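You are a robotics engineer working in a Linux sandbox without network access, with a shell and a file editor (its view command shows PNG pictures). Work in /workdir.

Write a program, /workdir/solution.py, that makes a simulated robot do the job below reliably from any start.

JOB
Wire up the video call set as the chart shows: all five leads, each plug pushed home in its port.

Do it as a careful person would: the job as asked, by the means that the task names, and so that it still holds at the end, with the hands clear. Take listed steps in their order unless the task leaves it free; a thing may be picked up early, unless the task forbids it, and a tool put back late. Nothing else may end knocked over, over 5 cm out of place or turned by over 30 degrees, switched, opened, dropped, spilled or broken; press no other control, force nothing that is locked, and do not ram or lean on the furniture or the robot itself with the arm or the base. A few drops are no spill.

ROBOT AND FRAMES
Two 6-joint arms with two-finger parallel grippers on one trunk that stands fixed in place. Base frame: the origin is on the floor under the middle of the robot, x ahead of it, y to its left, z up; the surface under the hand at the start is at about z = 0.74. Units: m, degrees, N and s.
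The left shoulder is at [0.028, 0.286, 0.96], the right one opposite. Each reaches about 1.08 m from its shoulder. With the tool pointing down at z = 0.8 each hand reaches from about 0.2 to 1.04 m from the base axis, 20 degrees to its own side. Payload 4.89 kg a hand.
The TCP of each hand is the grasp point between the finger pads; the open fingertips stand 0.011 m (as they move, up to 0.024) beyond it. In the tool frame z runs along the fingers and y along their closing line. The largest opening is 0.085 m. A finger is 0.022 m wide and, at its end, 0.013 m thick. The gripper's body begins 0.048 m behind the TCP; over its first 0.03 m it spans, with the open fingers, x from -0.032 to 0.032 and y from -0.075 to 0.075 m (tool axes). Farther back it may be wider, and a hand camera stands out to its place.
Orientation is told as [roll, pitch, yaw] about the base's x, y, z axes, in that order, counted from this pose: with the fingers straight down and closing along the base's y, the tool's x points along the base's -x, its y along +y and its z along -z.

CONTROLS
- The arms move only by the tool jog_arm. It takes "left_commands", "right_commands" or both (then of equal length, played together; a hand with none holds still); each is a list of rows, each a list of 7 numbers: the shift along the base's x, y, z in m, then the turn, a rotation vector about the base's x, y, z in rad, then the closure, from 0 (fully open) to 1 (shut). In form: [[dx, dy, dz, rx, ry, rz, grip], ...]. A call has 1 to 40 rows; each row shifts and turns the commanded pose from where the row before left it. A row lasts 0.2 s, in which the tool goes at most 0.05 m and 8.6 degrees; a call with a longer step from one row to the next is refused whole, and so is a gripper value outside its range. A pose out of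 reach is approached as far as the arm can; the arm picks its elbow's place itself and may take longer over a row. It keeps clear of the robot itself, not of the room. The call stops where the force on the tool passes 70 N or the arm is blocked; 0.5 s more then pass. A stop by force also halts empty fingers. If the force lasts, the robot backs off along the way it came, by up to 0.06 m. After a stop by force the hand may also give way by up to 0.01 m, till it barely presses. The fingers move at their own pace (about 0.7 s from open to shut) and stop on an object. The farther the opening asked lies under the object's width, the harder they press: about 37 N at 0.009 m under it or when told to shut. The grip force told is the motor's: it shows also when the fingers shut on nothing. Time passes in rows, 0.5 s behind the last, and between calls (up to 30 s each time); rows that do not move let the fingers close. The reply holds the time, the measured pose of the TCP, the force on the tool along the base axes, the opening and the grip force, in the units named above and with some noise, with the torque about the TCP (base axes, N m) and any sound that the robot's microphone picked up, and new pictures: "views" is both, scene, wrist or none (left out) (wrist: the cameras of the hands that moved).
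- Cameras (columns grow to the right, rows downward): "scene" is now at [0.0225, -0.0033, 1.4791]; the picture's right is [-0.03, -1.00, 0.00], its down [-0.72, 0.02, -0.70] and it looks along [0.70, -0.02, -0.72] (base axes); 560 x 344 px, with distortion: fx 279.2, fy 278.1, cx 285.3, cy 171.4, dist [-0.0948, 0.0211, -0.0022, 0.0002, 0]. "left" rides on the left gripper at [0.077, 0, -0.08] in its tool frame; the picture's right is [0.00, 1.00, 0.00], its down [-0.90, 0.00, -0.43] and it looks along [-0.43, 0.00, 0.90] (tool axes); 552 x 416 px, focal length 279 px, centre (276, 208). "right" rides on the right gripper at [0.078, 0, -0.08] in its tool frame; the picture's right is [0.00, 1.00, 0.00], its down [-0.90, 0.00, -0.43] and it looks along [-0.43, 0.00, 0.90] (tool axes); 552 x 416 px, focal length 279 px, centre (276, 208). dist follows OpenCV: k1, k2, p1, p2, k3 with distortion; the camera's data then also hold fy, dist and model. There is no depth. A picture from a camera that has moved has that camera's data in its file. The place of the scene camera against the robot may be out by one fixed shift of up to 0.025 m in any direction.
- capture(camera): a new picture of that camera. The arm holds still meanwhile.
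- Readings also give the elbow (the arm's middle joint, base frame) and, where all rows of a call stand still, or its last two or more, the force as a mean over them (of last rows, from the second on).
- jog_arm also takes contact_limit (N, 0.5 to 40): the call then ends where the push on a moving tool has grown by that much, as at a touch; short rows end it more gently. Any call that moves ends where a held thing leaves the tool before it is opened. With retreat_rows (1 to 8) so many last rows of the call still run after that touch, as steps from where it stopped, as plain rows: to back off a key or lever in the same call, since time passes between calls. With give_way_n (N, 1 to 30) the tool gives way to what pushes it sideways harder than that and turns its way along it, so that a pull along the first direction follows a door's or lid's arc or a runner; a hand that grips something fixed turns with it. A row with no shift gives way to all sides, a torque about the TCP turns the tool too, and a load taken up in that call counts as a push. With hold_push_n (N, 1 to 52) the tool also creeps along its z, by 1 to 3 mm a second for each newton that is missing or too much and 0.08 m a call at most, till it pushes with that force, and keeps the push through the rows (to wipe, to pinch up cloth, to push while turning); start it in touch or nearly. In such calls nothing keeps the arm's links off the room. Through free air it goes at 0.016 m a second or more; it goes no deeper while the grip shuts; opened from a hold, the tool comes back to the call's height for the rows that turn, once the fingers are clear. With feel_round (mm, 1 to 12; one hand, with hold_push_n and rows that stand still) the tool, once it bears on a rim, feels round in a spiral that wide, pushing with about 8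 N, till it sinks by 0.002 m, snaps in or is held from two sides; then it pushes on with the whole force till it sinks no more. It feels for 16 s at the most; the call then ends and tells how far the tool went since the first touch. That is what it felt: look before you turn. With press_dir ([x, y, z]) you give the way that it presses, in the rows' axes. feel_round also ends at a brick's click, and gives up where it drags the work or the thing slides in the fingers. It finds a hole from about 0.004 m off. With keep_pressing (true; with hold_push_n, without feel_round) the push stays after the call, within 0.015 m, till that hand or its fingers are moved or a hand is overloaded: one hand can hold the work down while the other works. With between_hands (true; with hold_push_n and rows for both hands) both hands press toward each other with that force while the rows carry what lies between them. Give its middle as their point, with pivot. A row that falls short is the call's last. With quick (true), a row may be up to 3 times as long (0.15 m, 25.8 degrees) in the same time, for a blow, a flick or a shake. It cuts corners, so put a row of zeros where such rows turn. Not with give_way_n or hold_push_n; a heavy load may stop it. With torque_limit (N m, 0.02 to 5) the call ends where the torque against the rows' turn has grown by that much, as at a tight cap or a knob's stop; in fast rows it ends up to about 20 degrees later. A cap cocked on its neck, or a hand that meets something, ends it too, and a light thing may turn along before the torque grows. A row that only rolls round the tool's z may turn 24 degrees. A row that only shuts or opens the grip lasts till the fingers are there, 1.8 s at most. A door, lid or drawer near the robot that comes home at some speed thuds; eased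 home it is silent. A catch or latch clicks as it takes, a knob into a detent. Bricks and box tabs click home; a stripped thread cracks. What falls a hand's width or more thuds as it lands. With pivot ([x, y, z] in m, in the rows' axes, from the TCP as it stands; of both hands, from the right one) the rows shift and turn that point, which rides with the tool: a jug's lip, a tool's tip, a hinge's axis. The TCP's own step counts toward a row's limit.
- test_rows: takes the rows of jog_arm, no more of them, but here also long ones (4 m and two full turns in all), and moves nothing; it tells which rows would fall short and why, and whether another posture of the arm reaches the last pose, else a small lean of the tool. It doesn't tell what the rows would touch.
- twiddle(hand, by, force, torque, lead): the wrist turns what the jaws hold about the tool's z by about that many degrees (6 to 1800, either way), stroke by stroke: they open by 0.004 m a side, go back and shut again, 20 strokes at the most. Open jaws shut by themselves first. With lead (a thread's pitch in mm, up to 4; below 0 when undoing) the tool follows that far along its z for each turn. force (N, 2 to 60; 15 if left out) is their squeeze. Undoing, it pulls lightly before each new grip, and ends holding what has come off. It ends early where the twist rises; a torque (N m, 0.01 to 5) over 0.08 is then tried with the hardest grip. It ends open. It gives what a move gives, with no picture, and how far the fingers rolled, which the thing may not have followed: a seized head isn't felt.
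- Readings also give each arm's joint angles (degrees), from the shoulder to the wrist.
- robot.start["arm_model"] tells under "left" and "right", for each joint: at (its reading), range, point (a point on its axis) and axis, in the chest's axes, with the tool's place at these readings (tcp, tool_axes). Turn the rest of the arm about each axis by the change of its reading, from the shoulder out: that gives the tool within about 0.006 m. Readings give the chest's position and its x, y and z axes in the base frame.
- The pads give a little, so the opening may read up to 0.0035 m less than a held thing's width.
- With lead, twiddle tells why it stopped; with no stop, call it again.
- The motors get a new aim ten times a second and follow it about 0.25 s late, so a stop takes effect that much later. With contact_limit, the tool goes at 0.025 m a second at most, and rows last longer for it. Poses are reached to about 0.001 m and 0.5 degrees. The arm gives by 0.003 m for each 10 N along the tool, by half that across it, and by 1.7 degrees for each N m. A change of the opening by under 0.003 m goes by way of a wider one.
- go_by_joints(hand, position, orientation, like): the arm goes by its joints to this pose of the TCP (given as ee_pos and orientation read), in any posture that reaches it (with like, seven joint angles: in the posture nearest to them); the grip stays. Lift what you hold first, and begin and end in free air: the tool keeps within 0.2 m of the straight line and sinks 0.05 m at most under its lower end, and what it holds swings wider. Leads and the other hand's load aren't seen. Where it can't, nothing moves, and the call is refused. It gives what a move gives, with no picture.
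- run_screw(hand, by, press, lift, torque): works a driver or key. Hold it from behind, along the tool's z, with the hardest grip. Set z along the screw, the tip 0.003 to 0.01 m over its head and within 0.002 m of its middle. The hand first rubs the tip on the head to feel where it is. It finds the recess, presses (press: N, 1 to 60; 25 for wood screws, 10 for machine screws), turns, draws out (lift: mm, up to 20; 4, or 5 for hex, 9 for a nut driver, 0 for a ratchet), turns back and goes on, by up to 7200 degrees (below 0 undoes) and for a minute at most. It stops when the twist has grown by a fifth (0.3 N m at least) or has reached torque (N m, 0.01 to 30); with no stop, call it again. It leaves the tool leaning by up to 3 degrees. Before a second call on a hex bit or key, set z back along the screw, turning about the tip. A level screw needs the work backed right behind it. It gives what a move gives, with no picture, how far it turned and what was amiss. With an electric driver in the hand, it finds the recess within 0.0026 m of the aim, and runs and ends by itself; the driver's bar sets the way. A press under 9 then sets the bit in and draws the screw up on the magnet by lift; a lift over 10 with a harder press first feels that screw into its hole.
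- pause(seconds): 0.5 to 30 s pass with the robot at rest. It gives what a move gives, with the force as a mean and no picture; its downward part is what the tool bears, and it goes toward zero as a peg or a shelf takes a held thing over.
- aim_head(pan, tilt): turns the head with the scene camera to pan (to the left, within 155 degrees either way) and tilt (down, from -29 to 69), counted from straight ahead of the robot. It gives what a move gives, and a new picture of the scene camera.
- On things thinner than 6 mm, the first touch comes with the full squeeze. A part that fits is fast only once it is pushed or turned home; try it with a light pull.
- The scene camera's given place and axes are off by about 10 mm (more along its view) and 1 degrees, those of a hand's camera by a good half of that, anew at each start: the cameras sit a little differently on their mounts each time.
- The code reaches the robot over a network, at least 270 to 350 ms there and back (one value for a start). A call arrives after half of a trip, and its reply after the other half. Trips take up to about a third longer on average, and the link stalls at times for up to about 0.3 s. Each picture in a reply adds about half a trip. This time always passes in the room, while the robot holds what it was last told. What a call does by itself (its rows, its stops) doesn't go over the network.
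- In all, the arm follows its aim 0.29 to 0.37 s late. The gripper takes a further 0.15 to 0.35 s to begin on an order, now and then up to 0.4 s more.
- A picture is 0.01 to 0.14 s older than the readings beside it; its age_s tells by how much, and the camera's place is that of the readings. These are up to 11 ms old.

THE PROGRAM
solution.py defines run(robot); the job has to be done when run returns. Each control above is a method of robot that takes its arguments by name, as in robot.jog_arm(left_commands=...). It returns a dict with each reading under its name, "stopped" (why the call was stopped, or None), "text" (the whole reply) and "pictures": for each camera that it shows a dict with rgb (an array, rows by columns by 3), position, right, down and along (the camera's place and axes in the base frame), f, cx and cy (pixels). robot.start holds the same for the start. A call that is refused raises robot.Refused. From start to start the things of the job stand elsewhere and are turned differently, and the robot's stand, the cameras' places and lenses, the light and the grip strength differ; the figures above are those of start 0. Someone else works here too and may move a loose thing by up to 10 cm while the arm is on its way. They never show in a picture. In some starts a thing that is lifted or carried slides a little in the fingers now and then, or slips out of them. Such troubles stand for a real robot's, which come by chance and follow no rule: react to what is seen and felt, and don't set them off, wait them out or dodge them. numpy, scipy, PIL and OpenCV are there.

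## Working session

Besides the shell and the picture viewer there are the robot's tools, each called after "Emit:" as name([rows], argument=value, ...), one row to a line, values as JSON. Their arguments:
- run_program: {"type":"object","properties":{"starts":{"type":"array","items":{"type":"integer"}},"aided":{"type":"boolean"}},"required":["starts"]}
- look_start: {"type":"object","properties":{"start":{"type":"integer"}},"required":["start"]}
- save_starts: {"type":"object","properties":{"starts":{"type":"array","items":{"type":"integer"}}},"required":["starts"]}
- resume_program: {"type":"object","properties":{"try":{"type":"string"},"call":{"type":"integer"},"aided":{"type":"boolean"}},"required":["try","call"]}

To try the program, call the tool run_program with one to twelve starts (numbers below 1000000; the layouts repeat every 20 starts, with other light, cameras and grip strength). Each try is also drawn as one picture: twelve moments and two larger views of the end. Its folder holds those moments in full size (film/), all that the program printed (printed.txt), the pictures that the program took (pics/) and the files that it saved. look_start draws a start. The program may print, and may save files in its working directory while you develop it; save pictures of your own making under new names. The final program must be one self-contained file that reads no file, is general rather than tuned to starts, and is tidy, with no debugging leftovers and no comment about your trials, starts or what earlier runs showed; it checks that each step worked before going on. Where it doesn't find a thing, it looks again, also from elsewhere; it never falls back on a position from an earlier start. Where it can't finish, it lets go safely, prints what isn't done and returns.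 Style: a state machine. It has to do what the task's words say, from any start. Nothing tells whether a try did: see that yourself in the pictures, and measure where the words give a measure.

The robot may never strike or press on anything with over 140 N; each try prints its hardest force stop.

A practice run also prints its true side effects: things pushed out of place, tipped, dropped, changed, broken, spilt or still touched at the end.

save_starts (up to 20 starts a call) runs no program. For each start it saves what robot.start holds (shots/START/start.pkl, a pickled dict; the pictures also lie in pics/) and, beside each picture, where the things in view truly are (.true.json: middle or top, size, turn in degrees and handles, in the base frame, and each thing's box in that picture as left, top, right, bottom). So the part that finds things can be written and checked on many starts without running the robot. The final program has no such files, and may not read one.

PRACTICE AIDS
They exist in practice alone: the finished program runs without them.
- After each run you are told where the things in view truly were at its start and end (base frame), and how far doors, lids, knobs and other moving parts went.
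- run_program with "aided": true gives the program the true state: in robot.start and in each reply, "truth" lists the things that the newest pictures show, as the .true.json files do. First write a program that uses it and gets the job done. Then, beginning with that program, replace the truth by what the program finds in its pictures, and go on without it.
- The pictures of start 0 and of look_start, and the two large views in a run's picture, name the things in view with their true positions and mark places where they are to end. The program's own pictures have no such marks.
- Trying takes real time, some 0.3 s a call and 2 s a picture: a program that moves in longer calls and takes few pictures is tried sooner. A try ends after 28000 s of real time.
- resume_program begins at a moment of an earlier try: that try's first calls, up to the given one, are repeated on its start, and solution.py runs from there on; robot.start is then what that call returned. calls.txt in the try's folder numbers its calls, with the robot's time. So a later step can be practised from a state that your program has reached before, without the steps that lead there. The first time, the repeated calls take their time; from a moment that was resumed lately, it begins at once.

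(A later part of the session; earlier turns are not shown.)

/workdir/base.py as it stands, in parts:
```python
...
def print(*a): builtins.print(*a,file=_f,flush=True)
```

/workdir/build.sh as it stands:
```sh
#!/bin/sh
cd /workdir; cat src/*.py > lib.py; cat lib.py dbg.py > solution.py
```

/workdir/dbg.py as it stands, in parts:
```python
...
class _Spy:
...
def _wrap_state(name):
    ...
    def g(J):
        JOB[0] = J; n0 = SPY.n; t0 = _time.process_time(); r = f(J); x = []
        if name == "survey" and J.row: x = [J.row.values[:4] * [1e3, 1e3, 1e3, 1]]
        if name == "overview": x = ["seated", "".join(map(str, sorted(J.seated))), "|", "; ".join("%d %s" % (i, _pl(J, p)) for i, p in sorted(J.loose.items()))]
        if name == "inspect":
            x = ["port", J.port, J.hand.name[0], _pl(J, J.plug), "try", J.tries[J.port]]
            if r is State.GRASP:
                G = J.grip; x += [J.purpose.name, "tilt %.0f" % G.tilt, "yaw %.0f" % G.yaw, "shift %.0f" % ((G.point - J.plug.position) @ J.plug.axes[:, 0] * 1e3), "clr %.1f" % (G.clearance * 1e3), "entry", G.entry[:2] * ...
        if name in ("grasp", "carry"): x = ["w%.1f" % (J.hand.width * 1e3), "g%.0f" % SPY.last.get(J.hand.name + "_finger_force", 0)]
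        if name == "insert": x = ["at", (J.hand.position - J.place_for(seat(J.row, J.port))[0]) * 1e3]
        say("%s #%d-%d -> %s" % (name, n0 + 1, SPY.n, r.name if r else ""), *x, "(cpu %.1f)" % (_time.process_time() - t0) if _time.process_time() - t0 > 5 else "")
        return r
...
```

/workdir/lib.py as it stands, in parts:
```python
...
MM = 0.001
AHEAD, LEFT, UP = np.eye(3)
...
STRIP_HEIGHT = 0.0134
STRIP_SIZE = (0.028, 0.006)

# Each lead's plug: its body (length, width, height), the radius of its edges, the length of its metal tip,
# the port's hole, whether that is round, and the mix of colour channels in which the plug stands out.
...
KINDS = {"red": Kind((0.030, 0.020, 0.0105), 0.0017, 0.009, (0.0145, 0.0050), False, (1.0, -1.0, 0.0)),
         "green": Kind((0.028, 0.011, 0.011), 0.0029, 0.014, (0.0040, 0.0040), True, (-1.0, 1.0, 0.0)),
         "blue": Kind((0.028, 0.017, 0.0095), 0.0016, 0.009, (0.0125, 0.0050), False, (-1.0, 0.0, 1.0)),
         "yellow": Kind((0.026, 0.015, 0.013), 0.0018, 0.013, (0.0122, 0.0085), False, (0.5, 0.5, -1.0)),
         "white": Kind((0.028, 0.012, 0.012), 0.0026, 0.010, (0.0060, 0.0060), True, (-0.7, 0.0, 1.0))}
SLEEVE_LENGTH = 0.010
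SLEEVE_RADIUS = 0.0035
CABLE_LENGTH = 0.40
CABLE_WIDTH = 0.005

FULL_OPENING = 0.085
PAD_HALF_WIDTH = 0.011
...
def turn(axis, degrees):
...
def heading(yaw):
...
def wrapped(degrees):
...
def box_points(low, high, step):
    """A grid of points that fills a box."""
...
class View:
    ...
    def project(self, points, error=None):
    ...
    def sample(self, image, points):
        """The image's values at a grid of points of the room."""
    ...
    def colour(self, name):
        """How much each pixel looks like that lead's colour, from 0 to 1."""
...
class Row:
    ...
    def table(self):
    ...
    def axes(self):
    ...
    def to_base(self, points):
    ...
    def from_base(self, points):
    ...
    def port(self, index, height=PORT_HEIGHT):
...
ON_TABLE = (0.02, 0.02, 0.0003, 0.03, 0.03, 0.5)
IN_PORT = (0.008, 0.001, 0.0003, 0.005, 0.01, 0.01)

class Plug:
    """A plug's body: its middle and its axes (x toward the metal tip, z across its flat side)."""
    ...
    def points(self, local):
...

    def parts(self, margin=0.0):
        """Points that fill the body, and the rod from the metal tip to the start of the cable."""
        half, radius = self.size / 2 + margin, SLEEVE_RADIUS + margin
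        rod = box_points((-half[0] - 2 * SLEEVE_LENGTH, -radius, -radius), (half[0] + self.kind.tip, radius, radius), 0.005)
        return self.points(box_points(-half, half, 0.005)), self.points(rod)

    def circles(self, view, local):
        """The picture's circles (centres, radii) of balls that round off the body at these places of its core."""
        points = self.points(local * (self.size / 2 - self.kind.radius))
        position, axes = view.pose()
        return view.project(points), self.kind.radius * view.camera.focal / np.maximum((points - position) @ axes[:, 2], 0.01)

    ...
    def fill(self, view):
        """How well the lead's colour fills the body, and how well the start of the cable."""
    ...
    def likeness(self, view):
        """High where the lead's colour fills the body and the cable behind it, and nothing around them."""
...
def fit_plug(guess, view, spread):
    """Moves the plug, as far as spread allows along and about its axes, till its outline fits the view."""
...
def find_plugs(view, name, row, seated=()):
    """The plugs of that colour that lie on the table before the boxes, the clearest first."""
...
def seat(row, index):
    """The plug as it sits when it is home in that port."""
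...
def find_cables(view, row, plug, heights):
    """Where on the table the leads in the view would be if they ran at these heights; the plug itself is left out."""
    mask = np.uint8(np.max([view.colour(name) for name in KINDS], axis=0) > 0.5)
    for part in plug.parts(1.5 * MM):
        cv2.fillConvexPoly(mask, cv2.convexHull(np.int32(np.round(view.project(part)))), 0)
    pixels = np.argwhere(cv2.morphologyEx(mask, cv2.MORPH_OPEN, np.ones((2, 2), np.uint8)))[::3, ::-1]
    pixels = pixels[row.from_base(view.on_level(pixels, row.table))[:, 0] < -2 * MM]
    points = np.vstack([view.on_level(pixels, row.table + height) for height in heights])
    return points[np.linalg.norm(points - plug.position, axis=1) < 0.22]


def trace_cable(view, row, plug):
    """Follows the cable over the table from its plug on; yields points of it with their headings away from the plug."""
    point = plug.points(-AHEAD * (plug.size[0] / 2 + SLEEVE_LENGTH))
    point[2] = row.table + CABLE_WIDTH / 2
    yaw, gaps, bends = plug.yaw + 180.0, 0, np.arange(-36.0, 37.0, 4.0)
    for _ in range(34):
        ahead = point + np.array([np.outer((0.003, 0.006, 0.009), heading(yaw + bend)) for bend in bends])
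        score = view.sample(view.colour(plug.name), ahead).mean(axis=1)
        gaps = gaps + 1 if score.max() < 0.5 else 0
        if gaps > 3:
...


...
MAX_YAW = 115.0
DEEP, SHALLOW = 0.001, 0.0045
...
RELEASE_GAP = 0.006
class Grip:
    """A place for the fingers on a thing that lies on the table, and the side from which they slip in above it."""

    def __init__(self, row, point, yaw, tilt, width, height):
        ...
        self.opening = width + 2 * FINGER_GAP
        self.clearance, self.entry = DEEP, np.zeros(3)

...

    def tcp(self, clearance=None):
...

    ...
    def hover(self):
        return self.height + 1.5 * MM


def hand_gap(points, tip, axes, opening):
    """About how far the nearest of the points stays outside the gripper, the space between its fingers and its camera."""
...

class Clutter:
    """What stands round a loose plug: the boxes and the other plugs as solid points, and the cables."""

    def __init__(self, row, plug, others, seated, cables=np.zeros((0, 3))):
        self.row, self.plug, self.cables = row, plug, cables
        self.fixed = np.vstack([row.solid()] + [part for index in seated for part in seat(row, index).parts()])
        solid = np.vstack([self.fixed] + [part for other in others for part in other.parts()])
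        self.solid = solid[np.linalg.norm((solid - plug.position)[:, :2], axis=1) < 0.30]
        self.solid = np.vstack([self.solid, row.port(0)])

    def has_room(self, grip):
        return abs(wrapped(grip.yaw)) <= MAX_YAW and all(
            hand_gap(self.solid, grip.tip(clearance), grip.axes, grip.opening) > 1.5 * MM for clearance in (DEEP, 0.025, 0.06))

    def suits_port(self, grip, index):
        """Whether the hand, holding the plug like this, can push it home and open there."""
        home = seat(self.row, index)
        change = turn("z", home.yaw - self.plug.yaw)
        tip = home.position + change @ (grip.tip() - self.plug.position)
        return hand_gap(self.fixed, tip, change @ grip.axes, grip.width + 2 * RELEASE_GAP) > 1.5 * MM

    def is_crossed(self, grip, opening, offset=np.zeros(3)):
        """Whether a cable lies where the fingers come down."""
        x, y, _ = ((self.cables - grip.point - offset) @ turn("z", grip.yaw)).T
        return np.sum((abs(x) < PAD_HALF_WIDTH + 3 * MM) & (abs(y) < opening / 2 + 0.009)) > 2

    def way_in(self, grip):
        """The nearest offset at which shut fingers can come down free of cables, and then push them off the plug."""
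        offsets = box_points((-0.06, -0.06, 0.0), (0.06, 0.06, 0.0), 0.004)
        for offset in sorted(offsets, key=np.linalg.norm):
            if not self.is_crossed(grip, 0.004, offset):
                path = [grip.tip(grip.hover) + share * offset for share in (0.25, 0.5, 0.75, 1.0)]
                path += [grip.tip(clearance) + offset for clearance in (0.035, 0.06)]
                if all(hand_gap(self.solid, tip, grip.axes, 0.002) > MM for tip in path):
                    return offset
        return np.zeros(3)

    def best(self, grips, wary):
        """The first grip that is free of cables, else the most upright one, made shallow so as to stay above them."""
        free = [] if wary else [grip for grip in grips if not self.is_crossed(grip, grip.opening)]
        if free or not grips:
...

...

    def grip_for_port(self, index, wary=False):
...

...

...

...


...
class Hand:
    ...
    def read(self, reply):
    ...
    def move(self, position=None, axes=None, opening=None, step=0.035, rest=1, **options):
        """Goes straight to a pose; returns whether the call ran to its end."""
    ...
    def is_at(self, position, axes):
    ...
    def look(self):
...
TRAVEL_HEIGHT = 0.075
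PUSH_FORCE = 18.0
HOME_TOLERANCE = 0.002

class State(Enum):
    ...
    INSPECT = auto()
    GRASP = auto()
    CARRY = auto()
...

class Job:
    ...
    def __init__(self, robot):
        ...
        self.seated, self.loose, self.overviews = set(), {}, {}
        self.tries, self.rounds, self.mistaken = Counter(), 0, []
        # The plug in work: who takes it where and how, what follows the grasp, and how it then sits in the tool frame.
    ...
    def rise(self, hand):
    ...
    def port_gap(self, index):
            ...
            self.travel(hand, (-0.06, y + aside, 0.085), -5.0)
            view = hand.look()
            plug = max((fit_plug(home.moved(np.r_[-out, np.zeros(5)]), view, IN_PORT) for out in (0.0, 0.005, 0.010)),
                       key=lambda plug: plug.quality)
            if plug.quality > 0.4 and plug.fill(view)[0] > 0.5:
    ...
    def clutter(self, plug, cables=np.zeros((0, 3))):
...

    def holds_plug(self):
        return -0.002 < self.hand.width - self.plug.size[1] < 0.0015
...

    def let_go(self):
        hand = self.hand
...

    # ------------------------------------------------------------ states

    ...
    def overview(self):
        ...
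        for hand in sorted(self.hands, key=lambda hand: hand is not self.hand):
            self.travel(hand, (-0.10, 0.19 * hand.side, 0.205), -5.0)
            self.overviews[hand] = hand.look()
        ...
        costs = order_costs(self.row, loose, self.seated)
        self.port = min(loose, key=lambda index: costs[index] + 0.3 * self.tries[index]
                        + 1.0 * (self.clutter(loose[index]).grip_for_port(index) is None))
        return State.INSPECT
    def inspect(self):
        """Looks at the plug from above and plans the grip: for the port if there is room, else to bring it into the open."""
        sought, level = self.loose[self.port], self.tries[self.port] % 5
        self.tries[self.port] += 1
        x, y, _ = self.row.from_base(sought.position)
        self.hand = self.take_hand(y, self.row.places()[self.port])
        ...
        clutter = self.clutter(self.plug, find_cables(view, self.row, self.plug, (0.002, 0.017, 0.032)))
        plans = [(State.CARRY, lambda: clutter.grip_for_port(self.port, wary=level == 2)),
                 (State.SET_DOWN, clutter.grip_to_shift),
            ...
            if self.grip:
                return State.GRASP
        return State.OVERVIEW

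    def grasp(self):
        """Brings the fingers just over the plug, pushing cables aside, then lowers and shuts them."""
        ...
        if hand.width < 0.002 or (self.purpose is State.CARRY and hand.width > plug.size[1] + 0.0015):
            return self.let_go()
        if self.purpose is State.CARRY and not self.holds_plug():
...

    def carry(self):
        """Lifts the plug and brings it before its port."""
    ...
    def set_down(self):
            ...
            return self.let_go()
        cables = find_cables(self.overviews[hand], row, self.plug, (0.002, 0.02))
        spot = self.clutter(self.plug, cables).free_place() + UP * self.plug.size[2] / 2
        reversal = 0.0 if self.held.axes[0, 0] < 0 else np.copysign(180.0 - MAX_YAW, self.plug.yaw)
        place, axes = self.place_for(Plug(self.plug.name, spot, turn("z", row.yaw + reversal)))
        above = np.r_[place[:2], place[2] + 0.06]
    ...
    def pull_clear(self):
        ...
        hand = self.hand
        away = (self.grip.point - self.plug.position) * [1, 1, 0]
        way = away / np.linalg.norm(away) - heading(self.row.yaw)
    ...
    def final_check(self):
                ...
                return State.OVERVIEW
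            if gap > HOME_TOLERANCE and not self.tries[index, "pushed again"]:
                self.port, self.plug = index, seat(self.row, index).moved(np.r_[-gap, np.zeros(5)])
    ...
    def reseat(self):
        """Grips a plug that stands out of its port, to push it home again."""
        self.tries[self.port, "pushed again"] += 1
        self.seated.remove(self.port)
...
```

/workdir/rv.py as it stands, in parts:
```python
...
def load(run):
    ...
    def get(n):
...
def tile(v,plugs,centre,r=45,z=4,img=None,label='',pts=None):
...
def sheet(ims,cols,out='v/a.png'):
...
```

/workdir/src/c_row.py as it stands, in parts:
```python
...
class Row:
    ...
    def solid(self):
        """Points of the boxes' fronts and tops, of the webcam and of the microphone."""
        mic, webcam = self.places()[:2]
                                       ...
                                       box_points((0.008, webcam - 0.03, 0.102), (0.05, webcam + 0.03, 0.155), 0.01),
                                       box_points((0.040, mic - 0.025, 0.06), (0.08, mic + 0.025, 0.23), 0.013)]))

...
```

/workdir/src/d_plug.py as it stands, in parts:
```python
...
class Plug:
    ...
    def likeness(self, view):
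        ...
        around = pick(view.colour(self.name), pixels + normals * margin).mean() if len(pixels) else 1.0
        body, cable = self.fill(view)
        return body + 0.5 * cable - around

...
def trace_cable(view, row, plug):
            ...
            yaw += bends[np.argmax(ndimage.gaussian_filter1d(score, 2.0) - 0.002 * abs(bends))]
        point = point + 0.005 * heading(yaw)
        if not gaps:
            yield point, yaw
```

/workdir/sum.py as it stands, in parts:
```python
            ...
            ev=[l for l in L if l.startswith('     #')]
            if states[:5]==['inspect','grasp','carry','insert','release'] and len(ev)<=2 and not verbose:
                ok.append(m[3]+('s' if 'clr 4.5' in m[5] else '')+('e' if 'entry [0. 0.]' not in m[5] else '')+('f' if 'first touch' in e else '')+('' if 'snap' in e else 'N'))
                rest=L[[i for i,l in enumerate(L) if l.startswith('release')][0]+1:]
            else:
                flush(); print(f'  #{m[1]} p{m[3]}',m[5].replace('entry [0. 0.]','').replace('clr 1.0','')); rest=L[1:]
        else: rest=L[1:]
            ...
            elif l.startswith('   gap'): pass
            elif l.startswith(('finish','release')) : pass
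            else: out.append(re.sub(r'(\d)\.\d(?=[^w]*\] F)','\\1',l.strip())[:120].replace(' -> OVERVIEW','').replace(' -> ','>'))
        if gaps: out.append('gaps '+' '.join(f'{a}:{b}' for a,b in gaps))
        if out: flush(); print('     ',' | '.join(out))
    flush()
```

```bash
cd /workdir && cut -c1-150 runs/015_start4/dbg.txt; ./build.sh;  python3 shot.py 014 3 1.2 80,30,480,330 2:205 2:211 2:226 2:239 3:189 3:209
```

```text
survey #3-22 -> OVERVIEW [763.5 -17.7 739.9 0.2] (cpu 12.4)
overview #23-26 -> INSPECT seated | 0 g[-77 73] y1 q0.96; 1 r[-101 305] y-6 q1.00; 2 g[-76 13] y2 q1.00; 3 r[-107 245] y-6 q1.00; 4 b[-155 73] y-5 q1.
pressed [-0.5 0.2 2.6] [-78.2 72.6 34.2]
dragged [-0.6 -0.2 0.3] [-118.4 72.7 31.3]
0 0 3 before g[-78 73] y1 q1.00 after ['g[-76 13] y1 q1.00', 'g[-81 73] y-2 q1.00']
pressed [-0.6 0. 3. ] [-99.3 305.6 36.9]
dragged [0.1 1. -0.4] [-139. 305.2 33.4]
1 15 3 before r[-101 304] y-6 q1.00 after ['r[-114 303] y-8 q1.00', 'r[-107 243] y-6 q0.95']
pressed [-1.2 0.8 5.2] [-154.9 73.6 33.7]
dragged [3.2 -0.4 5.1] [-194.3 72.3 33.3]
4 0 6 before b[-155 73] y-5 q1.00 after ['b[-181 71] y-8 q1.00', 'b[-160 12] y-5 q0.94']
pressed [-0.1 0. 0. ] [-213.6 -188.8 36.4]
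dragged [1.2 -1.6 3.8] [-251.8 -189. 37.2]
6 0 2 before y[-210 -189] y29 q0.93 after ['y[-229 -188] y30 q1.00', 'y[-182 -241] y29 q0.98']
pressed [-0.8 -0.2 3.6] [-58. -136.6 38. ]
dragged [-0.3 0.1 0.1] [-96.5 -135.7 31.8]
7 20 4 before w[-58 -136] y15 q1.00 after ['w[-68 -135] y16 q1.00', 'w[-41 -194] y15 q0.94']
pressed [-0.6 0. 2.6] [-44.9 -193.2 35.8]
dragged [1.9 -0.6 2.6] [-83.8 -192.1 35.9]
9 0 4 before w[-42 -194] y15 q1.00 after ['w[-66 -193] y16 q1.00', 'w[-70 -134] y16 q1.00']
pressed [-0.7 -0.1 3.3] [-107.2 244.7 35.1]
dragged [-1.3 -1.2 4.4] [-107.1 273.5 35.4]
3 0 4 before r[-107 244] y-6 q1.00 after ['r[-106 260] y-7 q1.00', 'r[-114 304] y-7 q1.00']
pressed [-0.4 0.2 2.4] [-72.6 11.7 37.3]
dragged [-1.5 0.6 3.4] [-73.7 43.4 36.4]
2 15 4 before g[-76 13] y1 q1.00 after ['g[-81 73] y-4 q1.00', 'g[-76 30] y10 q1.00']
```

View /workdir/v/a.png

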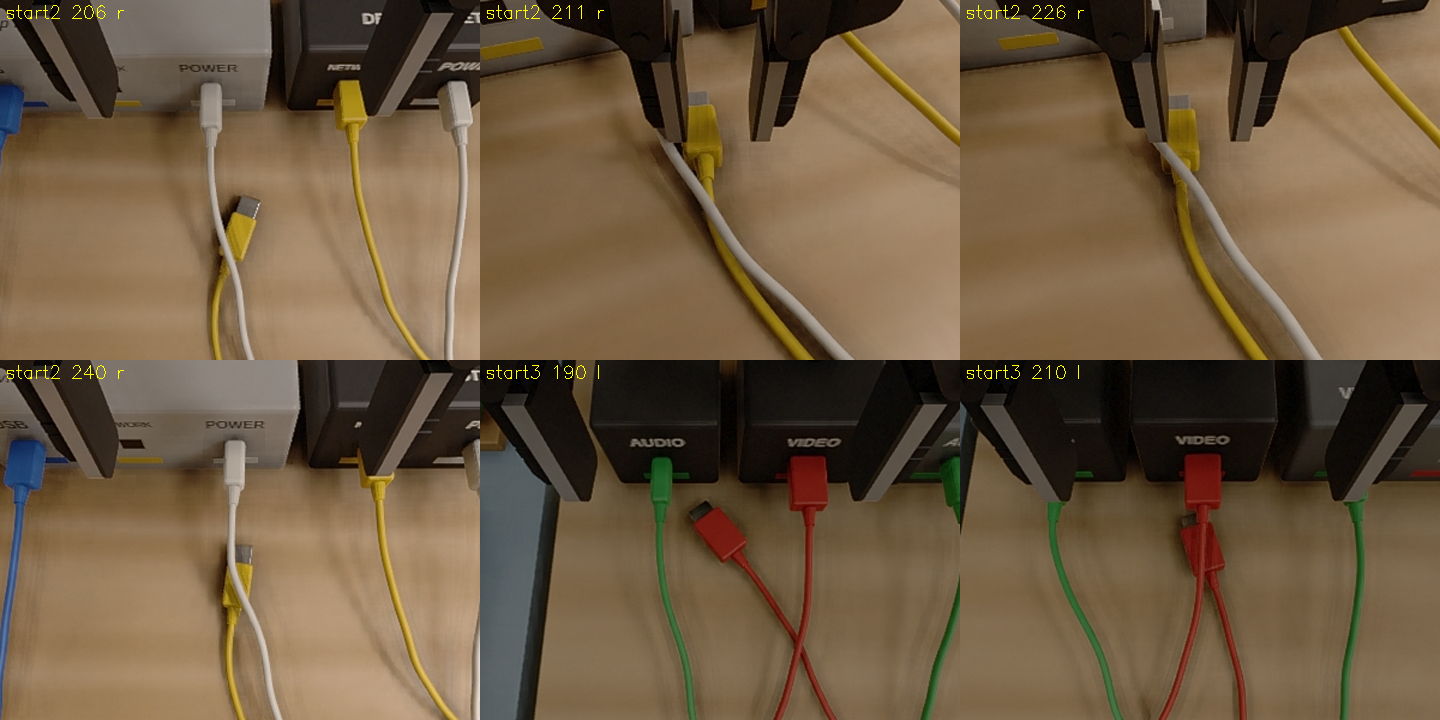

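```bash
cd /workdir && cat > t_hover.py <<'E'
from rv import *
import re,sys
ims=[];out=[]
for s in range(4):
    run=f'014_start{s}'; get=load(run)
    t=open(f'runs/{run}/dbg.txt').read()
    for m in re.finditer(r'inspect #\d+-(\d+) -> GRASP port (\d).*? (CARRY|SET_DOWN).*\n(?:     .*\n)*grasp #(\d+)-(\d+)',t):
        n=[k for k in get.recs if int(m[4])<=k<=int(m[5])]
        if not n: continue
        v=get(n[0]); p=v.loose[int(m[2])]; f=fit_plug(p,v,ON_TABLE); d=(f.position-p.position)@p.axes*1e3
        out.append((p.name,'%d:%d %.1f %.1f y%.0f q%.1f f%.1f'%(s,n[0],d[0],d[1],wrapped(f.yaw-p.yaw),f.quality,f.fill(v)[0])))
        if 'clr 4.5' in m[0]:
            v=get(int(m[1])); c=find_cables(v,v.row,p,(0.002,0.017,0.032))
            ims.append(tile(v,[p],v.project(p.position),r=60,z=2,label=f'{s} #{m[1]}',pts=v.project(np.c_[c[:,:2],np.full(len(c),v.row.table+0.005)])))
for k in KINDS: print(k,' | '.join(o for n,o in out if n==k))
sheet(ims,6)
E
python3 t_hover.py
```

```text
red 0:31 -0.2 1.1 y1 q0.8 f1.0 | 0:196 1.4 -0.4 y-0 q0.8 f1.0 | 0:279 -2.2 -1.4 y1 q0.4 f0.6 | 0:302 1.2 0.5 y-0 q0.8 f0.7 | 0:320 0.4 1.4 y-1 q0.9 f1.0 | 1:31 0.1 0.6 y0 q0.8 f1.0 | 1:200 0.0 1.2 y-0 q0.8 f1.0 | 1:217 0.3 -0.0 y-0 q1.0 f1.0 | 2:105 0.1 0.1 y-1 q0.7 f1.0 | 2:124 1.5 0.8 y-0 q1.0 f1.0 | 3:31 -2.3 0.2 y0 q0.8 f1.0 | 3:215 2.9 1.2 y1 q0.8 f1.0 | 3:238 -0.5 1.0 y-0 q0.8 f1.0
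green 0:48 2.3 0.0 y0 q0.9 f1.0 | 0:178 0.6 0.3 y-2 q1.0 f1.0 | 1:161 2.5 1.1 y-0 q1.0 f1.0 | 1:179 1.5 -0.9 y-1 q1.0 f1.0 | 2:141 3.1 -0.3 y1 q1.0 f1.0 | 2:158 2.0 1.1 y0 q1.0 f1.0 | 3:48 0.8 -1.4 y-1 q1.0 f1.0 | 3:66 -1.2 -0.9 y-0 q1.0 f1.0
blue 0:140 0.8 -0.1 y-0 q0.8 f1.0 | 0:160 0.4 -0.5 y0 q0.8 f1.0 | 1:126 0.2 0.7 y-0 q1.0 f1.0 | 1:144 0.6 0.4 y-0 q1.0 f1.0 | 2:67 1.9 -0.0 y-0 q1.0 f1.0 | 2:85 2.3 0.2 y1 q0.8 f1.0 | 3:102 -0.5 1.7 y-0 q1.0 f1.0 | 3:120 1.3 -0.8 y-1 q1.0 f1.0
yellow 0:67 1.3 0.2 y-1 q0.8 f0.9 | 0:122 0.0 -0.8 y-1 q1.0 f1.0 | 1:48 1.3 -0.8 y-1 q0.9 f0.9 | 1:67 0.5 -0.3 y1 q1.0 f1.0 | 2:191 0.2 1.0 y-1 q0.8 f0.9 | 2:211 0.0 0.0 y0 q0.0 f0.6 | 2:226 0.0 0.0 y0 q0.0 f0.5 | 2:279 1.6 0.3 y-0 q0.9 f1.0 | 3:138 -0.6 -1.6 y-1 q0.8 f0.8 | 3:158 1.5 -0.0 y0 q1.0 f1.0
white 0:86 1.6 0.2 y4 q0.5 f0.5 | 0:104 0.3 -0.6 y-3 q0.5 f0.6 | 1:84 -2.1 0.6 y1 q0.7 f0.8 | 1:106 1.5 -1.8 y2 q0.5 f0.7 | 2:31 0.2 -1.1 y-1 q0.4 f0.6 | 2:49 1.5 0.3 y-4 q0.3 f0.7 | 3:84 1.4 0.4 y3 q0.5 f0.6 | 3:175 0.7 -0.3 y-5 q0.4 f0.6
```

View /workdir/v/a.png

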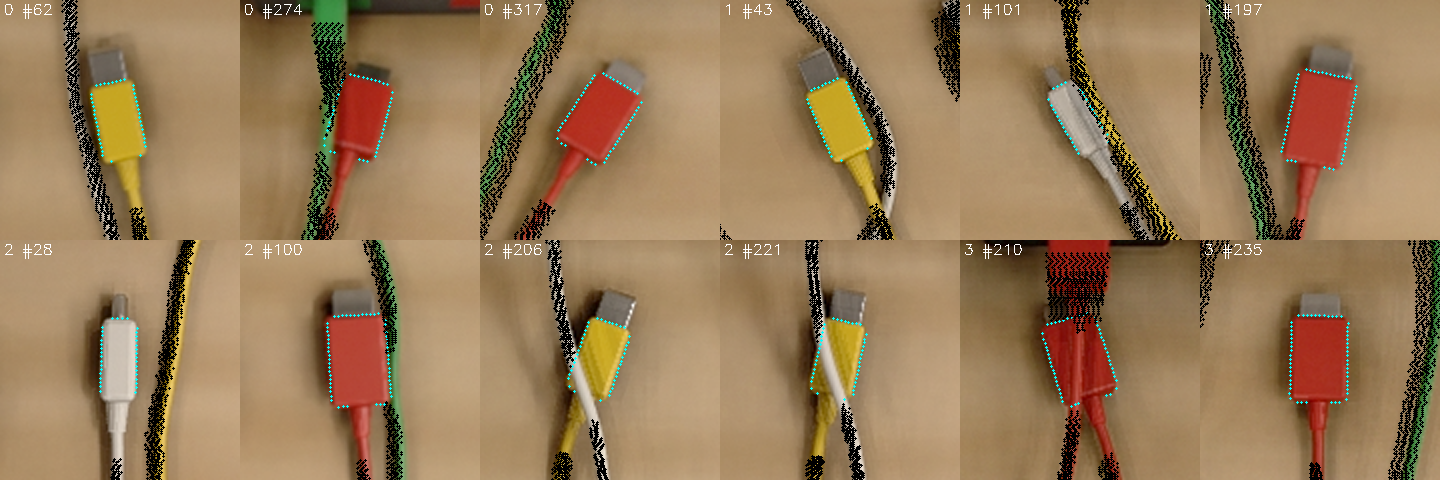

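```bash
cd /workdir && cat > ed.py <<'E'
class F:
    def __init__(s,name): s.p='/workdir/src/'+name; s.t=open(s.p).read()
    def rep(s,a,b):
        assert s.t.count(a)==1,(s.t.count(a),a); s.t=s.t.replace(a,b); return s
    def between(s,a,b,new):
        assert s.t.count(a)==1,(s.t.count(a),a); i=s.t.index(a); j=s.t.index(b,i+len(a)) if b else len(s.t); s.t=s.t[:i]+new+s.t[j:]; return s
    def save(s): open(s.p,'w').write(s.t)
E
python3 - <<'E'
from ed import F
f=F('c_row.py'); f.t+='''

def register(view, row, index):
    """Corrects the view's distance from the boxes by the line, beside that port, where their front meets the wood."""
    step = 0.25 * MM
    x, y = np.meshgrid(FOOT_RECESS + np.arange(-28, 29) * step, row.places()[index] + np.r_[-24:-12, 13:25] * MM)
    r, _, b = cv2.split(view.sample(view.rgb, row.to_base(np.stack([x, y, 0 * x], -1))))
    fall = -ndimage.gaussian_filter1d(np.median(r - b, axis=0), 4.0, order=1, mode="nearest")[16:-16]
    view.position = view.position - heading(row.yaw) * (np.argmax(fall) - len(fall) // 2) * step
'''; f.save()
F('a_head.py').rep("STRIP_SIZE = (0.028, 0.006)\n","STRIP_SIZE = (0.028, 0.006)\nFOOT_RECESS = 0.0023\n").rep("CABLE_WIDTH = 0.005","CABLE_WIDTH = 0.004").save()
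f=F('d_plug.py')
f.rep("IN_PORT = (0.008, 0.001, 0.0003, 0.005, 0.01, 0.01)","IN_PORT = (0.008, 0.002, 0.0002, 0.005, 0.01, 0.06)")
f.between("    def parts(","    def circles",'''    def parts(self, margin=0.0):
        """Points that fill the body, the metal tip and the sleeve."""
        half, hole = self.size / 2, np.array(self.kind.hole) / 2
        boxes = [(-half, half), (np.r_[half[0], -hole], np.r_[half[0] + self.kind.tip, hole]),
                 (-np.r_[half[0] + SLEEVE_LENGTH, SLEEVE_RADIUS, SLEEVE_RADIUS], np.r_[-half[0], SLEEVE_RADIUS, SLEEVE_RADIUS])]
        return [self.points(box_points(low - margin, high + margin, 0.005)) for low, high in boxes]

''')
f.between("    mask = np.uint8(np.max([view.colour","    pixels = np.argwhere",'''    masks = {name: np.uint8(view.colour(name) > 0.5) for name in KINDS}
    for part, name in zip(plug.parts(2 * MM), (plug.name, "white", plug.name)):
        cv2.fillConvexPoly(masks[name], cv2.convexHull(np.int32(np.round(view.project(part)))), 0)
    mask = np.max(list(masks.values()), axis=0)
''')
f.rep("for _ in range(34):","for _ in range(30):")
f.save()
f=F('e_plan.py')
f.rep('''    """A place for the fingers on a thing that lies on the table, and the side from which they slip in above it."""''','''    """A place for the fingers on a thing that lies on the table. With an entry, they come down shut at that offset,
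    slip in sideways and only then open; the exits are the steps that bring the thing out from under others."""''')
f.rep("self.clearance, self.entry = DEEP, np.zeros(3)","self.clearance, self.entry, self.exits = DEEP, None, []")
f.rep("return self.height + 1.5 * MM","return self.height + 1.2 * MM")
f.between("class Clutter:",None,'''class Clutter:
    """What stands round a loose plug: the boxes and the other plugs as solid points, and the cables."""

    def __init__(self, row, plug, others, seated, cables):
        self.row, self.plug, self.cables = row, plug, cables
        self.overhead = np.vstack([row.port(0)] + [part for index in seated for part in seat(row, index).parts()])
        self.fixed = np.vstack([row.solid(), self.overhead])
        solid = np.vstack([self.fixed] + [part for other in others for part in other.parts()])
        distance = np.linalg.norm((solid - plug.position)[:, :2], axis=1)
        self.solid = solid[distance < distance.min() + 0.25]
        x, y, _ = ((cables - plug.position) @ plug.axes).T
        self.is_covered = np.sum((x > -plug.size[0] / 2) & (x < plug.size[0] / 2 + plug.kind.tip + 0.006)
                                 & (abs(y) < plug.size[1] / 2 + 3 * MM)) > 2

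    def has_room(self, grip):
        return abs(grip.yaw) <= MAX_YAW and all(
            hand_gap(self.solid, grip.tip(clearance), grip.axes, grip.opening) > MM for clearance in (DEEP, 0.025, 0.06))

    def suits_port(self, grip, index):
        """Whether the hand, holding the plug like this, can push it home and open there."""
        home = seat(self.row, index)
        change = turn("z", home.yaw - self.plug.yaw)
        tip = home.position + change @ (grip.tip() - self.plug.position)
        return hand_gap(self.fixed, tip, change @ grip.axes, grip.width + 2 * RELEASE_GAP) > 1.5 * MM

    def plan_entry(self, grip, cables):
        """Finds the nearest offset at which shut fingers can come down free of cables, to push them off from there."""
        grip.entry = np.zeros(3)
        for offset in sorted(box_points((-0.06, -0.06, 0.0), (0.06, 0.06, 0.0), 0.004), key=np.linalg.norm):
            if not is_crossed(cables, grip.point + offset, grip.yaw, 0.006):
                path = [grip.tip(grip.hover) + share * offset for share in (0.25, 0.5, 0.75, 1.0)]
                path += [grip.tip(clearance) + offset for clearance in (0.035, 0.06)]
                if all(hand_gap(self.solid, tip, grip.axes, 0.002) > MM for tip in path):
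                    grip.entry = offset
                    return

    def best(self, grips, wary):
        """The first grip that is free of cables, else the most upright one, made shallow so as to stay above them."""
        if not grips:
            return None
        free = [grip for grip in grips if not is_crossed(self.cables, grip.point, grip.yaw, grip.opening)]
        body = np.vstack(self.plug.parts())
        if free and not (wary or self.is_covered):
            grip = free[0]
        else:
            grip = min(grips, key=lambda grip: grip.tilt)
            grip.clearance = SHALLOW
            self.plan_entry(grip, np.vstack([self.cables, body]) if wary or self.is_covered else self.cables)
            grip.exits.append(grip.entry)
            body = body + grip.entry
        if cdist(body[:, :2], self.overhead[:, :2]).min() < 0.005:
            grip.exits.append(-heading(self.row.yaw) * (self.row.from_base(body)[:, 0].max() + 0.045))
        return grip

    def body_grips(self, reversals, tilts, shifts):
        plug = self.plug
        grips = [Grip(self.row, plug.points(AHEAD * shift), wrapped(plug.yaw + reversal), tilt, *plug.size[1:])
                 for reversal in reversals for tilt in tilts for shift in shifts]
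        return [grip for grip in grips if self.has_room(grip)]

    def port_grips(self, index):
        """The grips with which the plug can be taken straight to its port."""
        return [grip for grip in self.body_grips((0,), (15, 8, 22, 28), (-0.002, 0.0, -0.005)) if self.suits_port(grip, index)]

    def shift_grips(self):
        """The grips with which it can at least be laid elsewhere."""
        return self.body_grips((0, 180), (0, 15, 28), (0.0, -0.006, 0.006, -0.012, 0.012, -0.018))

    def cable_grips(self, view):
        """Grips along the plug's cable, first those with no other cable beside them."""
        free, crowded = [], []
        for point, yaw in list(trace_cable(view, self.row, self.plug))[1::2]:
            grip = Grip(self.row, point, (yaw + 90.0) % 180.0 - 90.0, 0.0, CABLE_WIDTH, 2 * CABLE_WIDTH)
            if self.has_room(grip):
                beside = self.cables[abs((self.cables - point) @ heading(yaw + 90.0)) > 0.006]
                (crowded if is_crossed(beside, point, yaw, grip.opening) else free).append(grip)
        return free + crowded

    def free_place(self, toward=None):
        """A place near by, in about that direction, where the plug would lie clear of everything."""
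        y = self.row.from_base(self.plug.position)[1]
        places = self.row.to_base(box_points((-0.20, max(y - 0.08, -0.36), 0.0), (-0.08, min(y + 0.08, 0.35), 0.0), 0.005))
        ways = (places - self.plug.position) * [1, 1, 0]
        score = np.minimum(cdist(places[:, :2], np.vstack([self.cables, self.solid])[:, :2]).min(axis=1), 0.032)
        score -= 0.12 * np.linalg.norm(ways, axis=1)
        if toward is not None:
            score -= ways @ toward / np.linalg.norm(toward) < np.maximum(0.5 * np.linalg.norm(ways, axis=1), 0.03)
        return places[np.argmax(score)]
''')
f.rep("class Clutter:",'''def is_crossed(cables, point, yaw, opening):
    """Whether a cable lies where fingers with that heading and opening come down."""
    x, y, _ = ((cables - point) @ turn("z", yaw)).T
    return np.sum((abs(x) < PAD_HALF_WIDTH + 3 * MM) & (abs(y) < opening / 2 + 0.009)) > 2


class Clutter:''')
f.save()
f=F('g_job.py')
f.rep("HOME_TOLERANCE = 0.002","HOME_TOLERANCE = 0.0013")
f.rep("self.tries, self.rounds, self.mistaken = Counter(), 0, []","self.tried, self.pushed_again, self.mistaken, self.rounds = {}, Counter(), [], 0")
f.rep("            view = hand.look()\n            plug = max(","            view = hand.look()\n            register(view, self.row, index)\n            plug = max(")
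f.rep("(-0.10, 0.19 * hand.side, 0.205)","(-0.10, 0.19 * hand.side, 0.235)")
f.rep('''    def holds_plug(self):''','''    def failures(self, plug):
        """How often this plug was tried where it lies now."""
        return sum(np.linalg.norm(place - plug.position) < 0.018 for place in self.tried.get(plug.name, []))

    def holds_plug(self):''')
f.rep('''costs[index] + 0.3 * self.tries[index]
                        + 1.0 * (self.clutter(loose[index]).grip_for_port(index) is None))''','''costs[index] + 0.3 * self.failures(loose[index])
                        + 0.7 * (not self.clutter(loose[index]).port_grips(index)))''')
f.rep('''        sought, level = self.loose[self.port], self.tries[self.port] % 5
        self.tries[self.port] += 1
''','''        sought = self.loose[self.port]
''')
f.between("        plans = [(State.CARRY","    def grasp",'''        to_port, to_shift, on_cable = clutter.port_grips(self.port), clutter.shift_grips(), clutter.cable_grips(view)
        plans = [(State.CARRY, to_port, False), (State.CARRY, to_port, True), (State.SET_DOWN, to_shift, False),
                 (State.PULL_CLEAR, on_cable, False), (State.SET_DOWN, to_shift[::-1], True), (State.PULL_CLEAR, on_cable[3:], True)]
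        plans = [plan for plan in plans if plan[1]]
        attempt = self.failures(self.plug)
        self.tried.setdefault(self.plug.name, []).append(self.plug.position)
        if not plans:
            return State.OVERVIEW
        self.purpose, grips, wary = plans[attempt % len(plans)]
        if self.purpose is State.PULL_CLEAR:
            self.grip = grips[0]
            clutter.plan_entry(self.grip, clutter.cables)
        else:
            self.grip = clutter.best(grips, wary)
        return State.GRASP

''')
f.between("    def grasp(self):","    def carry",'''    def approach(self):
        """Brings the open fingers to just above their place, pushing cables aside, and checks that the plug has stayed."""
        hand, grip, plug = self.hand, self.grip, self.plug
        entry, opening = (np.zeros(3), grip.opening) if grip.entry is None else (grip.entry, 0.002)
        hand.move(grip.tcp(TRAVEL_HEIGHT) + entry, grip.axes, opening, rest=3)
        arrived = (hand.is_at(grip.tcp(TRAVEL_HEIGHT) + entry, grip.axes)
                   and hand.move(grip.tcp(grip.hover) + entry, step=0.005, contact_limit=5))
        if arrived and grip.entry is not None:
            arrived = hand.move(grip.tcp(grip.hover), step=0.004, contact_limit=5) and hand.move(opening=grip.opening, rest=3)
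        if arrived and self.purpose is not State.PULL_CLEAR:
            view = hand.look()
            seen = fit_plug(plug, view, ON_TABLE)
            along, across, _ = (seen.position - plug.position) @ plug.axes * (seen.quality > 0.6)
            arrived = seen.fill(view)[0] > 0.25 and abs(along) < 0.005 and abs(across) < 0.006
            if arrived and abs(across) > 0.002:
                grip.point = grip.point + across * heading(plug.yaw + 90.0)
                hand.move(grip.tcp(grip.hover), contact_limit=5)
        return State.GRASP if arrived else self.give_up()

    def grasp(self):
        """Lowers and shuts the fingers, checks what they hold, and brings it out from under whatever hangs over it."""
        hand, grip, plug = self.hand, self.grip, self.plug
        if not hand.move(grip.tcp(), step=0.003, contact_limit=4):
            hand.move(hand.aim + UP * 1.2 * MM)
            if hand.aim[2] > grip.tcp(grip.height - 0.003)[2]:
                return self.give_up()
        hand.move(opening=0.0, rest=4)
        lying = turn("z", grip.yaw + 180.0 * (abs(wrapped(plug.yaw - grip.yaw)) > 90.0))
        middle = np.r_[plug.position[:2], self.row.table + plug.size[2] / 2]
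        self.held = Plug(plug.name, (middle - hand.aim) @ hand.aim_axes * [1, 0, 1], hand.aim_axes.T @ lying)
        if hand.width < 0.0015 or hand.width > grip.width + 0.0015:
            return self.let_go()
        if grip.exits:
            hand.move(hand.aim + UP * 0.007, step=0.004)
        for step in grip.exits:
            hand.move(hand.aim + step, step=0.005, contact_limit=4)
        return State.SET_DOWN if self.purpose is State.CARRY and not self.holds_plug() else self.purpose

''')
f.rep("        return State.GRASP\n\n    def approach","        return State.APPROACH\n\n    def approach")
f.rep("    GRASP = auto()","    APPROACH = auto()\n    GRASP = auto()")
f.between("    def let_go(self):","    # ------------------------------------------------------------ states",'''    def free_place(self, toward=None):
        cables = find_cables(self.overviews[self.hand], self.row, self.plug, (0.002, 0.02))
        return self.clutter(self.plug, cables).free_place(toward) + UP * self.plug.size[2] / 2

    def give_up(self):
        self.rise(self.hand)
        return State.OVERVIEW

    def let_go(self):
        hand = self.hand
        hand.move(opening=min(hand.width + 2 * RELEASE_GAP, FULL_OPENING), rest=3)
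        hand.move(hand.aim - hand.aim_axes[:, 2] * 0.04, step=0.01)
        self.held = None
        return self.give_up()

''')
f.rep('''        cables = find_cables(self.overviews[hand], row, self.plug, (0.002, 0.02))
        spot = self.clutter(self.plug, cables).free_place() + UP * self.plug.size[2] / 2
''','')
f.rep("Plug(self.plug.name, spot, turn","Plug(self.plug.name, self.free_place(), turn")
f.between("        away = (self.grip.point","        return self.let_go()",'''        way = (self.free_place((self.grip.point - self.plug.position) * [1, 1, 0]) - self.plug.position) * [1, 1, 0]
        hand.move(hand.aim + UP * 0.005, step=0.0025)
        start = hand.aim
        if hand.move(start + 0.3 * way, step=0.001, contact_limit=2.5):
            hand.move(start + way, step=0.0025, contact_limit=2.5)
''')
f.rep('''gap > HOME_TOLERANCE and not self.tries[index, "pushed again"]:''','''gap > HOME_TOLERANCE and self.pushed_again[index] < 2:''')
f.rep('''self.tries[self.port, "pushed again"] += 1''','''self.pushed_again[self.port] += 1''')
f.save()
s=open('dbg.py').read()
s=s.replace('"try", J.tries[J.port]]','"try", J.failures(J.plug)]').replace("if r is State.GRASP:","if r is State.APPROACH:").replace('"entry", G.entry[:2] * 1e3]','*([] if G.entry is None else ["entry", G.entry[:2] * 1e3]), *(["back"] if len(G.exits) > (G.entry is not None) else [])]')
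open('dbg.py','w').write(s)
s=open('sum.py').read()
s=s.replace("states[:5]==['inspect','grasp','carry','insert','release']","states[:6]==['inspect','approach','grasp','carry','insert','release']").replace("('e' if 'entry [0. 0.]' not in m[5] else '')","('e' if 'entry' in m[5] and 'entry [0. 0.]' not in m[5] else '')+('b' if 'back' in m[5] else '')").replace(".replace('entry [0. 0.]','')","")
s=s.replace("elif l.startswith(('finish','release')) : pass","elif l.startswith(('finish','release')) or re.match('approach .* GRASP',l): pass")
s=s.replace("if gaps: out.append('gaps '+' '.join(f'{a}:{b}' for a,b in gaps))","if gaps:\n            odd=[(a,b) for a,b in gaps if b=='None' or abs(float(b))>0.9]; out.append(f'{len(gaps)} gaps '+' '.join(f'{a}:{b}' for a,b in odd))")
open('sum.py','w').write(s)
E
./build.sh; python3 -m pyflakes lib.py 2>&1 | head -5; cat > t_ins.py <<'E'
from rv import *
import time
class R: pass
for run,n in (('014_start2',206),('014_start3',190),('014_start3',210),('014_start0',210),('014_start2',173)):
    v=load(run)(n); port=v.rec['port']; p=fit_plug(v.loose[port],v,ON_TABLE); t=time.time()
    c=Clutter(v.row,p,[q for i,q in v.loose.items() if i!=port],v.rec['seated'],find_cables(v,v.row,p,(0.002,0.017,0.032)))
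    d=lambda g:g and (g.tilt,round(g.yaw),round((g.point-p.position)@p.axes[:,0]*1e3),g.entry if g.entry is None else g.entry[:2]*1e3,np.array(g.exits)*1e3)
    cg=c.cable_grips(v)
    print(run,n,c.is_covered,d(c.best(c.port_grips(port),False)),d(c.best(c.shift_grips(),False)),[d(g)[2] for g in cg],v.row.from_base(c.free_place())*1e3,round(time.time()-t,1))
E
python3 t_ins.py
```

```text
python3.13: No module named pyflakes
014_start2 206 True (8, -20, -2, array([ -4., -20.]), array([[ -4., -20.,   0.]])) (0, -20, 0, array([ -4., -20.]), array([[ -4., -20.,   0.]])) [-70, -33, -43, -52, -61, -78, -86, -93, -100, -105] [ -85.  -200.8    0. ] 1.1
014_start3 190 False None None [-45, -55, -65, -75, -84, -94, -104, -113, -123, -133, -143, -152, -161, -171] [-110.  350.    0.] 0.3
014_start3 210 True None (0, 16, 6, array([  0., -24.]), array([[  0., -24.,   0.]])) [8, 18] [-80.  201.5   0. ] 0.1
014_start0 210 False None (0, -25, -18, array([ 4., -8.]), array([[ 4., -8.,  0.]])) [-35, -45, -55, -65, -75, -85, -95, -105, -115, -125, -134, -144, -154, -164, -174] [-80. 117.   0.] 0.5
014_start2 173 False None None [-156, -43, -53, -62, -71, -80, -103, -112, -121, -129, -138, -147] [ -80.  -124.5    0. ] 0.1
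```

```bash
cd /workdir && python3 - <<'E'
import json,glob,collections,numpy as np
T=collections.defaultdict(list)
for s in range(20):
    things={}
    for f in glob.glob(f'shots/{s}/**/*.true.json',recursive=True):
        d=json.load(open(f)); d=d if isinstance(d,list) else d.get('things',d)
        for t in d: things[t['name'],tuple(t.get('centre',t.get('top',[0])))]=t
    if s==0: print([t for t in things.values() if 'plug' not in t['name'] and 'lead' not in t['name']][:2])
    for t in things.values(): T[t['name']].append((s,t))
for k,v in T.items(): print(k,len(v),v[0][0],v[0][1].get('centre'),v[0][1].get('size'),v[0][1].get('yaw'))
E
cat > t_ins.py <<'E'
from rv import *
v=load('014_start3')(210); port=v.rec['port']; p=fit_plug(v.loose[port],v,ON_TABLE); print(v.rec['seated'],v.row.from_base(p.position)*1e3,p.yaw,v.row.from_base(v.loose[port].position)*1e3,v.loose[port].yaw)
for p in find_plugs(v,'red',v.row,[seat(v.row,i) for i in v.rec['seated']]): print(v.row.from_base(p.position)*1e3,p.yaw,p.quality,p.likeness(v))
E
python3 t_ins.py
```

```text
[{'name': 'orange drive', 'centre': [0.61, -0.54, 0.748], 'size': [0.056, 0.1, 0.017], 'yaw': -87.0, 'tilt': 0, 'foot_top_z': [0.74, 0.757]}]
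green lead 20 0 [0.584, 0.083, 0.742] None None
green plug 40 0 [0.715, 0.106, 0.745] [0.011, 0.011, 0.052] -93.0
red lead 20 0 [0.645, 0.259, 0.742] None None
red plug 40 0 [0.774, 0.23, 0.745] [0.02, 0.011, 0.049] -116.0
blue lead 20 0 [0.659, 0.049, 0.743] None None
blue plug 40 0 [0.787, 0.072, 0.745] [0.017, 0.01, 0.047] -89.0
yellow lead 20 0 [0.574, -0.235, 0.743] None None
yellow plug 40 0 [0.703, -0.19, 0.746] [0.015, 0.013, 0.049] -84.0
white lead 20 0 [0.679, -0.209, 0.742] None None
white plug 40 0 [0.802, -0.165, 0.746] [0.012, 0.012, 0.048] -84.0
orange drive 2 0 [0.61, -0.54, 0.748] [0.056, 0.1, 0.017] -87.0
power supply 18 1 [0.62, 0.5, 0.781] [0.15, 0.04, 0.082] 0.0
{0, 1, 2, 4, 5, 6, 7, 8, 9} [-46.9 242.7   5.3] -163.59806093988252 [-46.5 244.1   5.3] -164.28113145634495
[-46.9 242.7   5.2] 16.3939626319379 0.8076923076923077 1.3393459
```

```bash
cd /workdir && python3 - <<'E'
from ed import F
F('c_row.py').rep('''"""Points of the boxes' fronts and tops, of the webcam and of the microphone."""''','''"""Points of the boxes' fronts and tops, of the webcam, of the microphone and of what stands on the next table."""''').rep('''(0.08, mic + 0.025, 0.23), 0.013)]))''','''(0.08, mic + 0.025, 0.23), 0.013),
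                                       box_points((-0.35, 0.44, 0.0), (0.0, 0.44, 0.09), 0.015)]))''').save()
F('e_plan.py').rep("max(y - 0.08, -0.36), 0.0), (-0.08, min(y + 0.08, 0.35)","np.clip(y - 0.08, -0.35, 0.25), 0.0), (-0.08, np.clip(y + 0.08, -0.27, 0.33)").save()
f=F('d_plug.py')
f.rep('''        body, cable = self.fill(view)
        return body + 0.5 * cable - around''','''        tip = view.sample(view.colour(self.name), self.points(box_points((0.004, -0.002, 0), (0.007, 0.002, 0), 0.002) + self.size * AHEAD / 2))
        body, cable = self.fill(view)
        return body + 0.5 * cable - 0.2 * tip.mean() - around''')
f.rep('''        point = point + 0.005 * heading(yaw)
''','''        if heading(yaw) @ (point - plug.position) < 0.0:
            return
        point = point + 0.005 * heading(yaw)
''')
f.save()
E
./build.sh; python3 -c "import lib"
```

```text
(no output)
```

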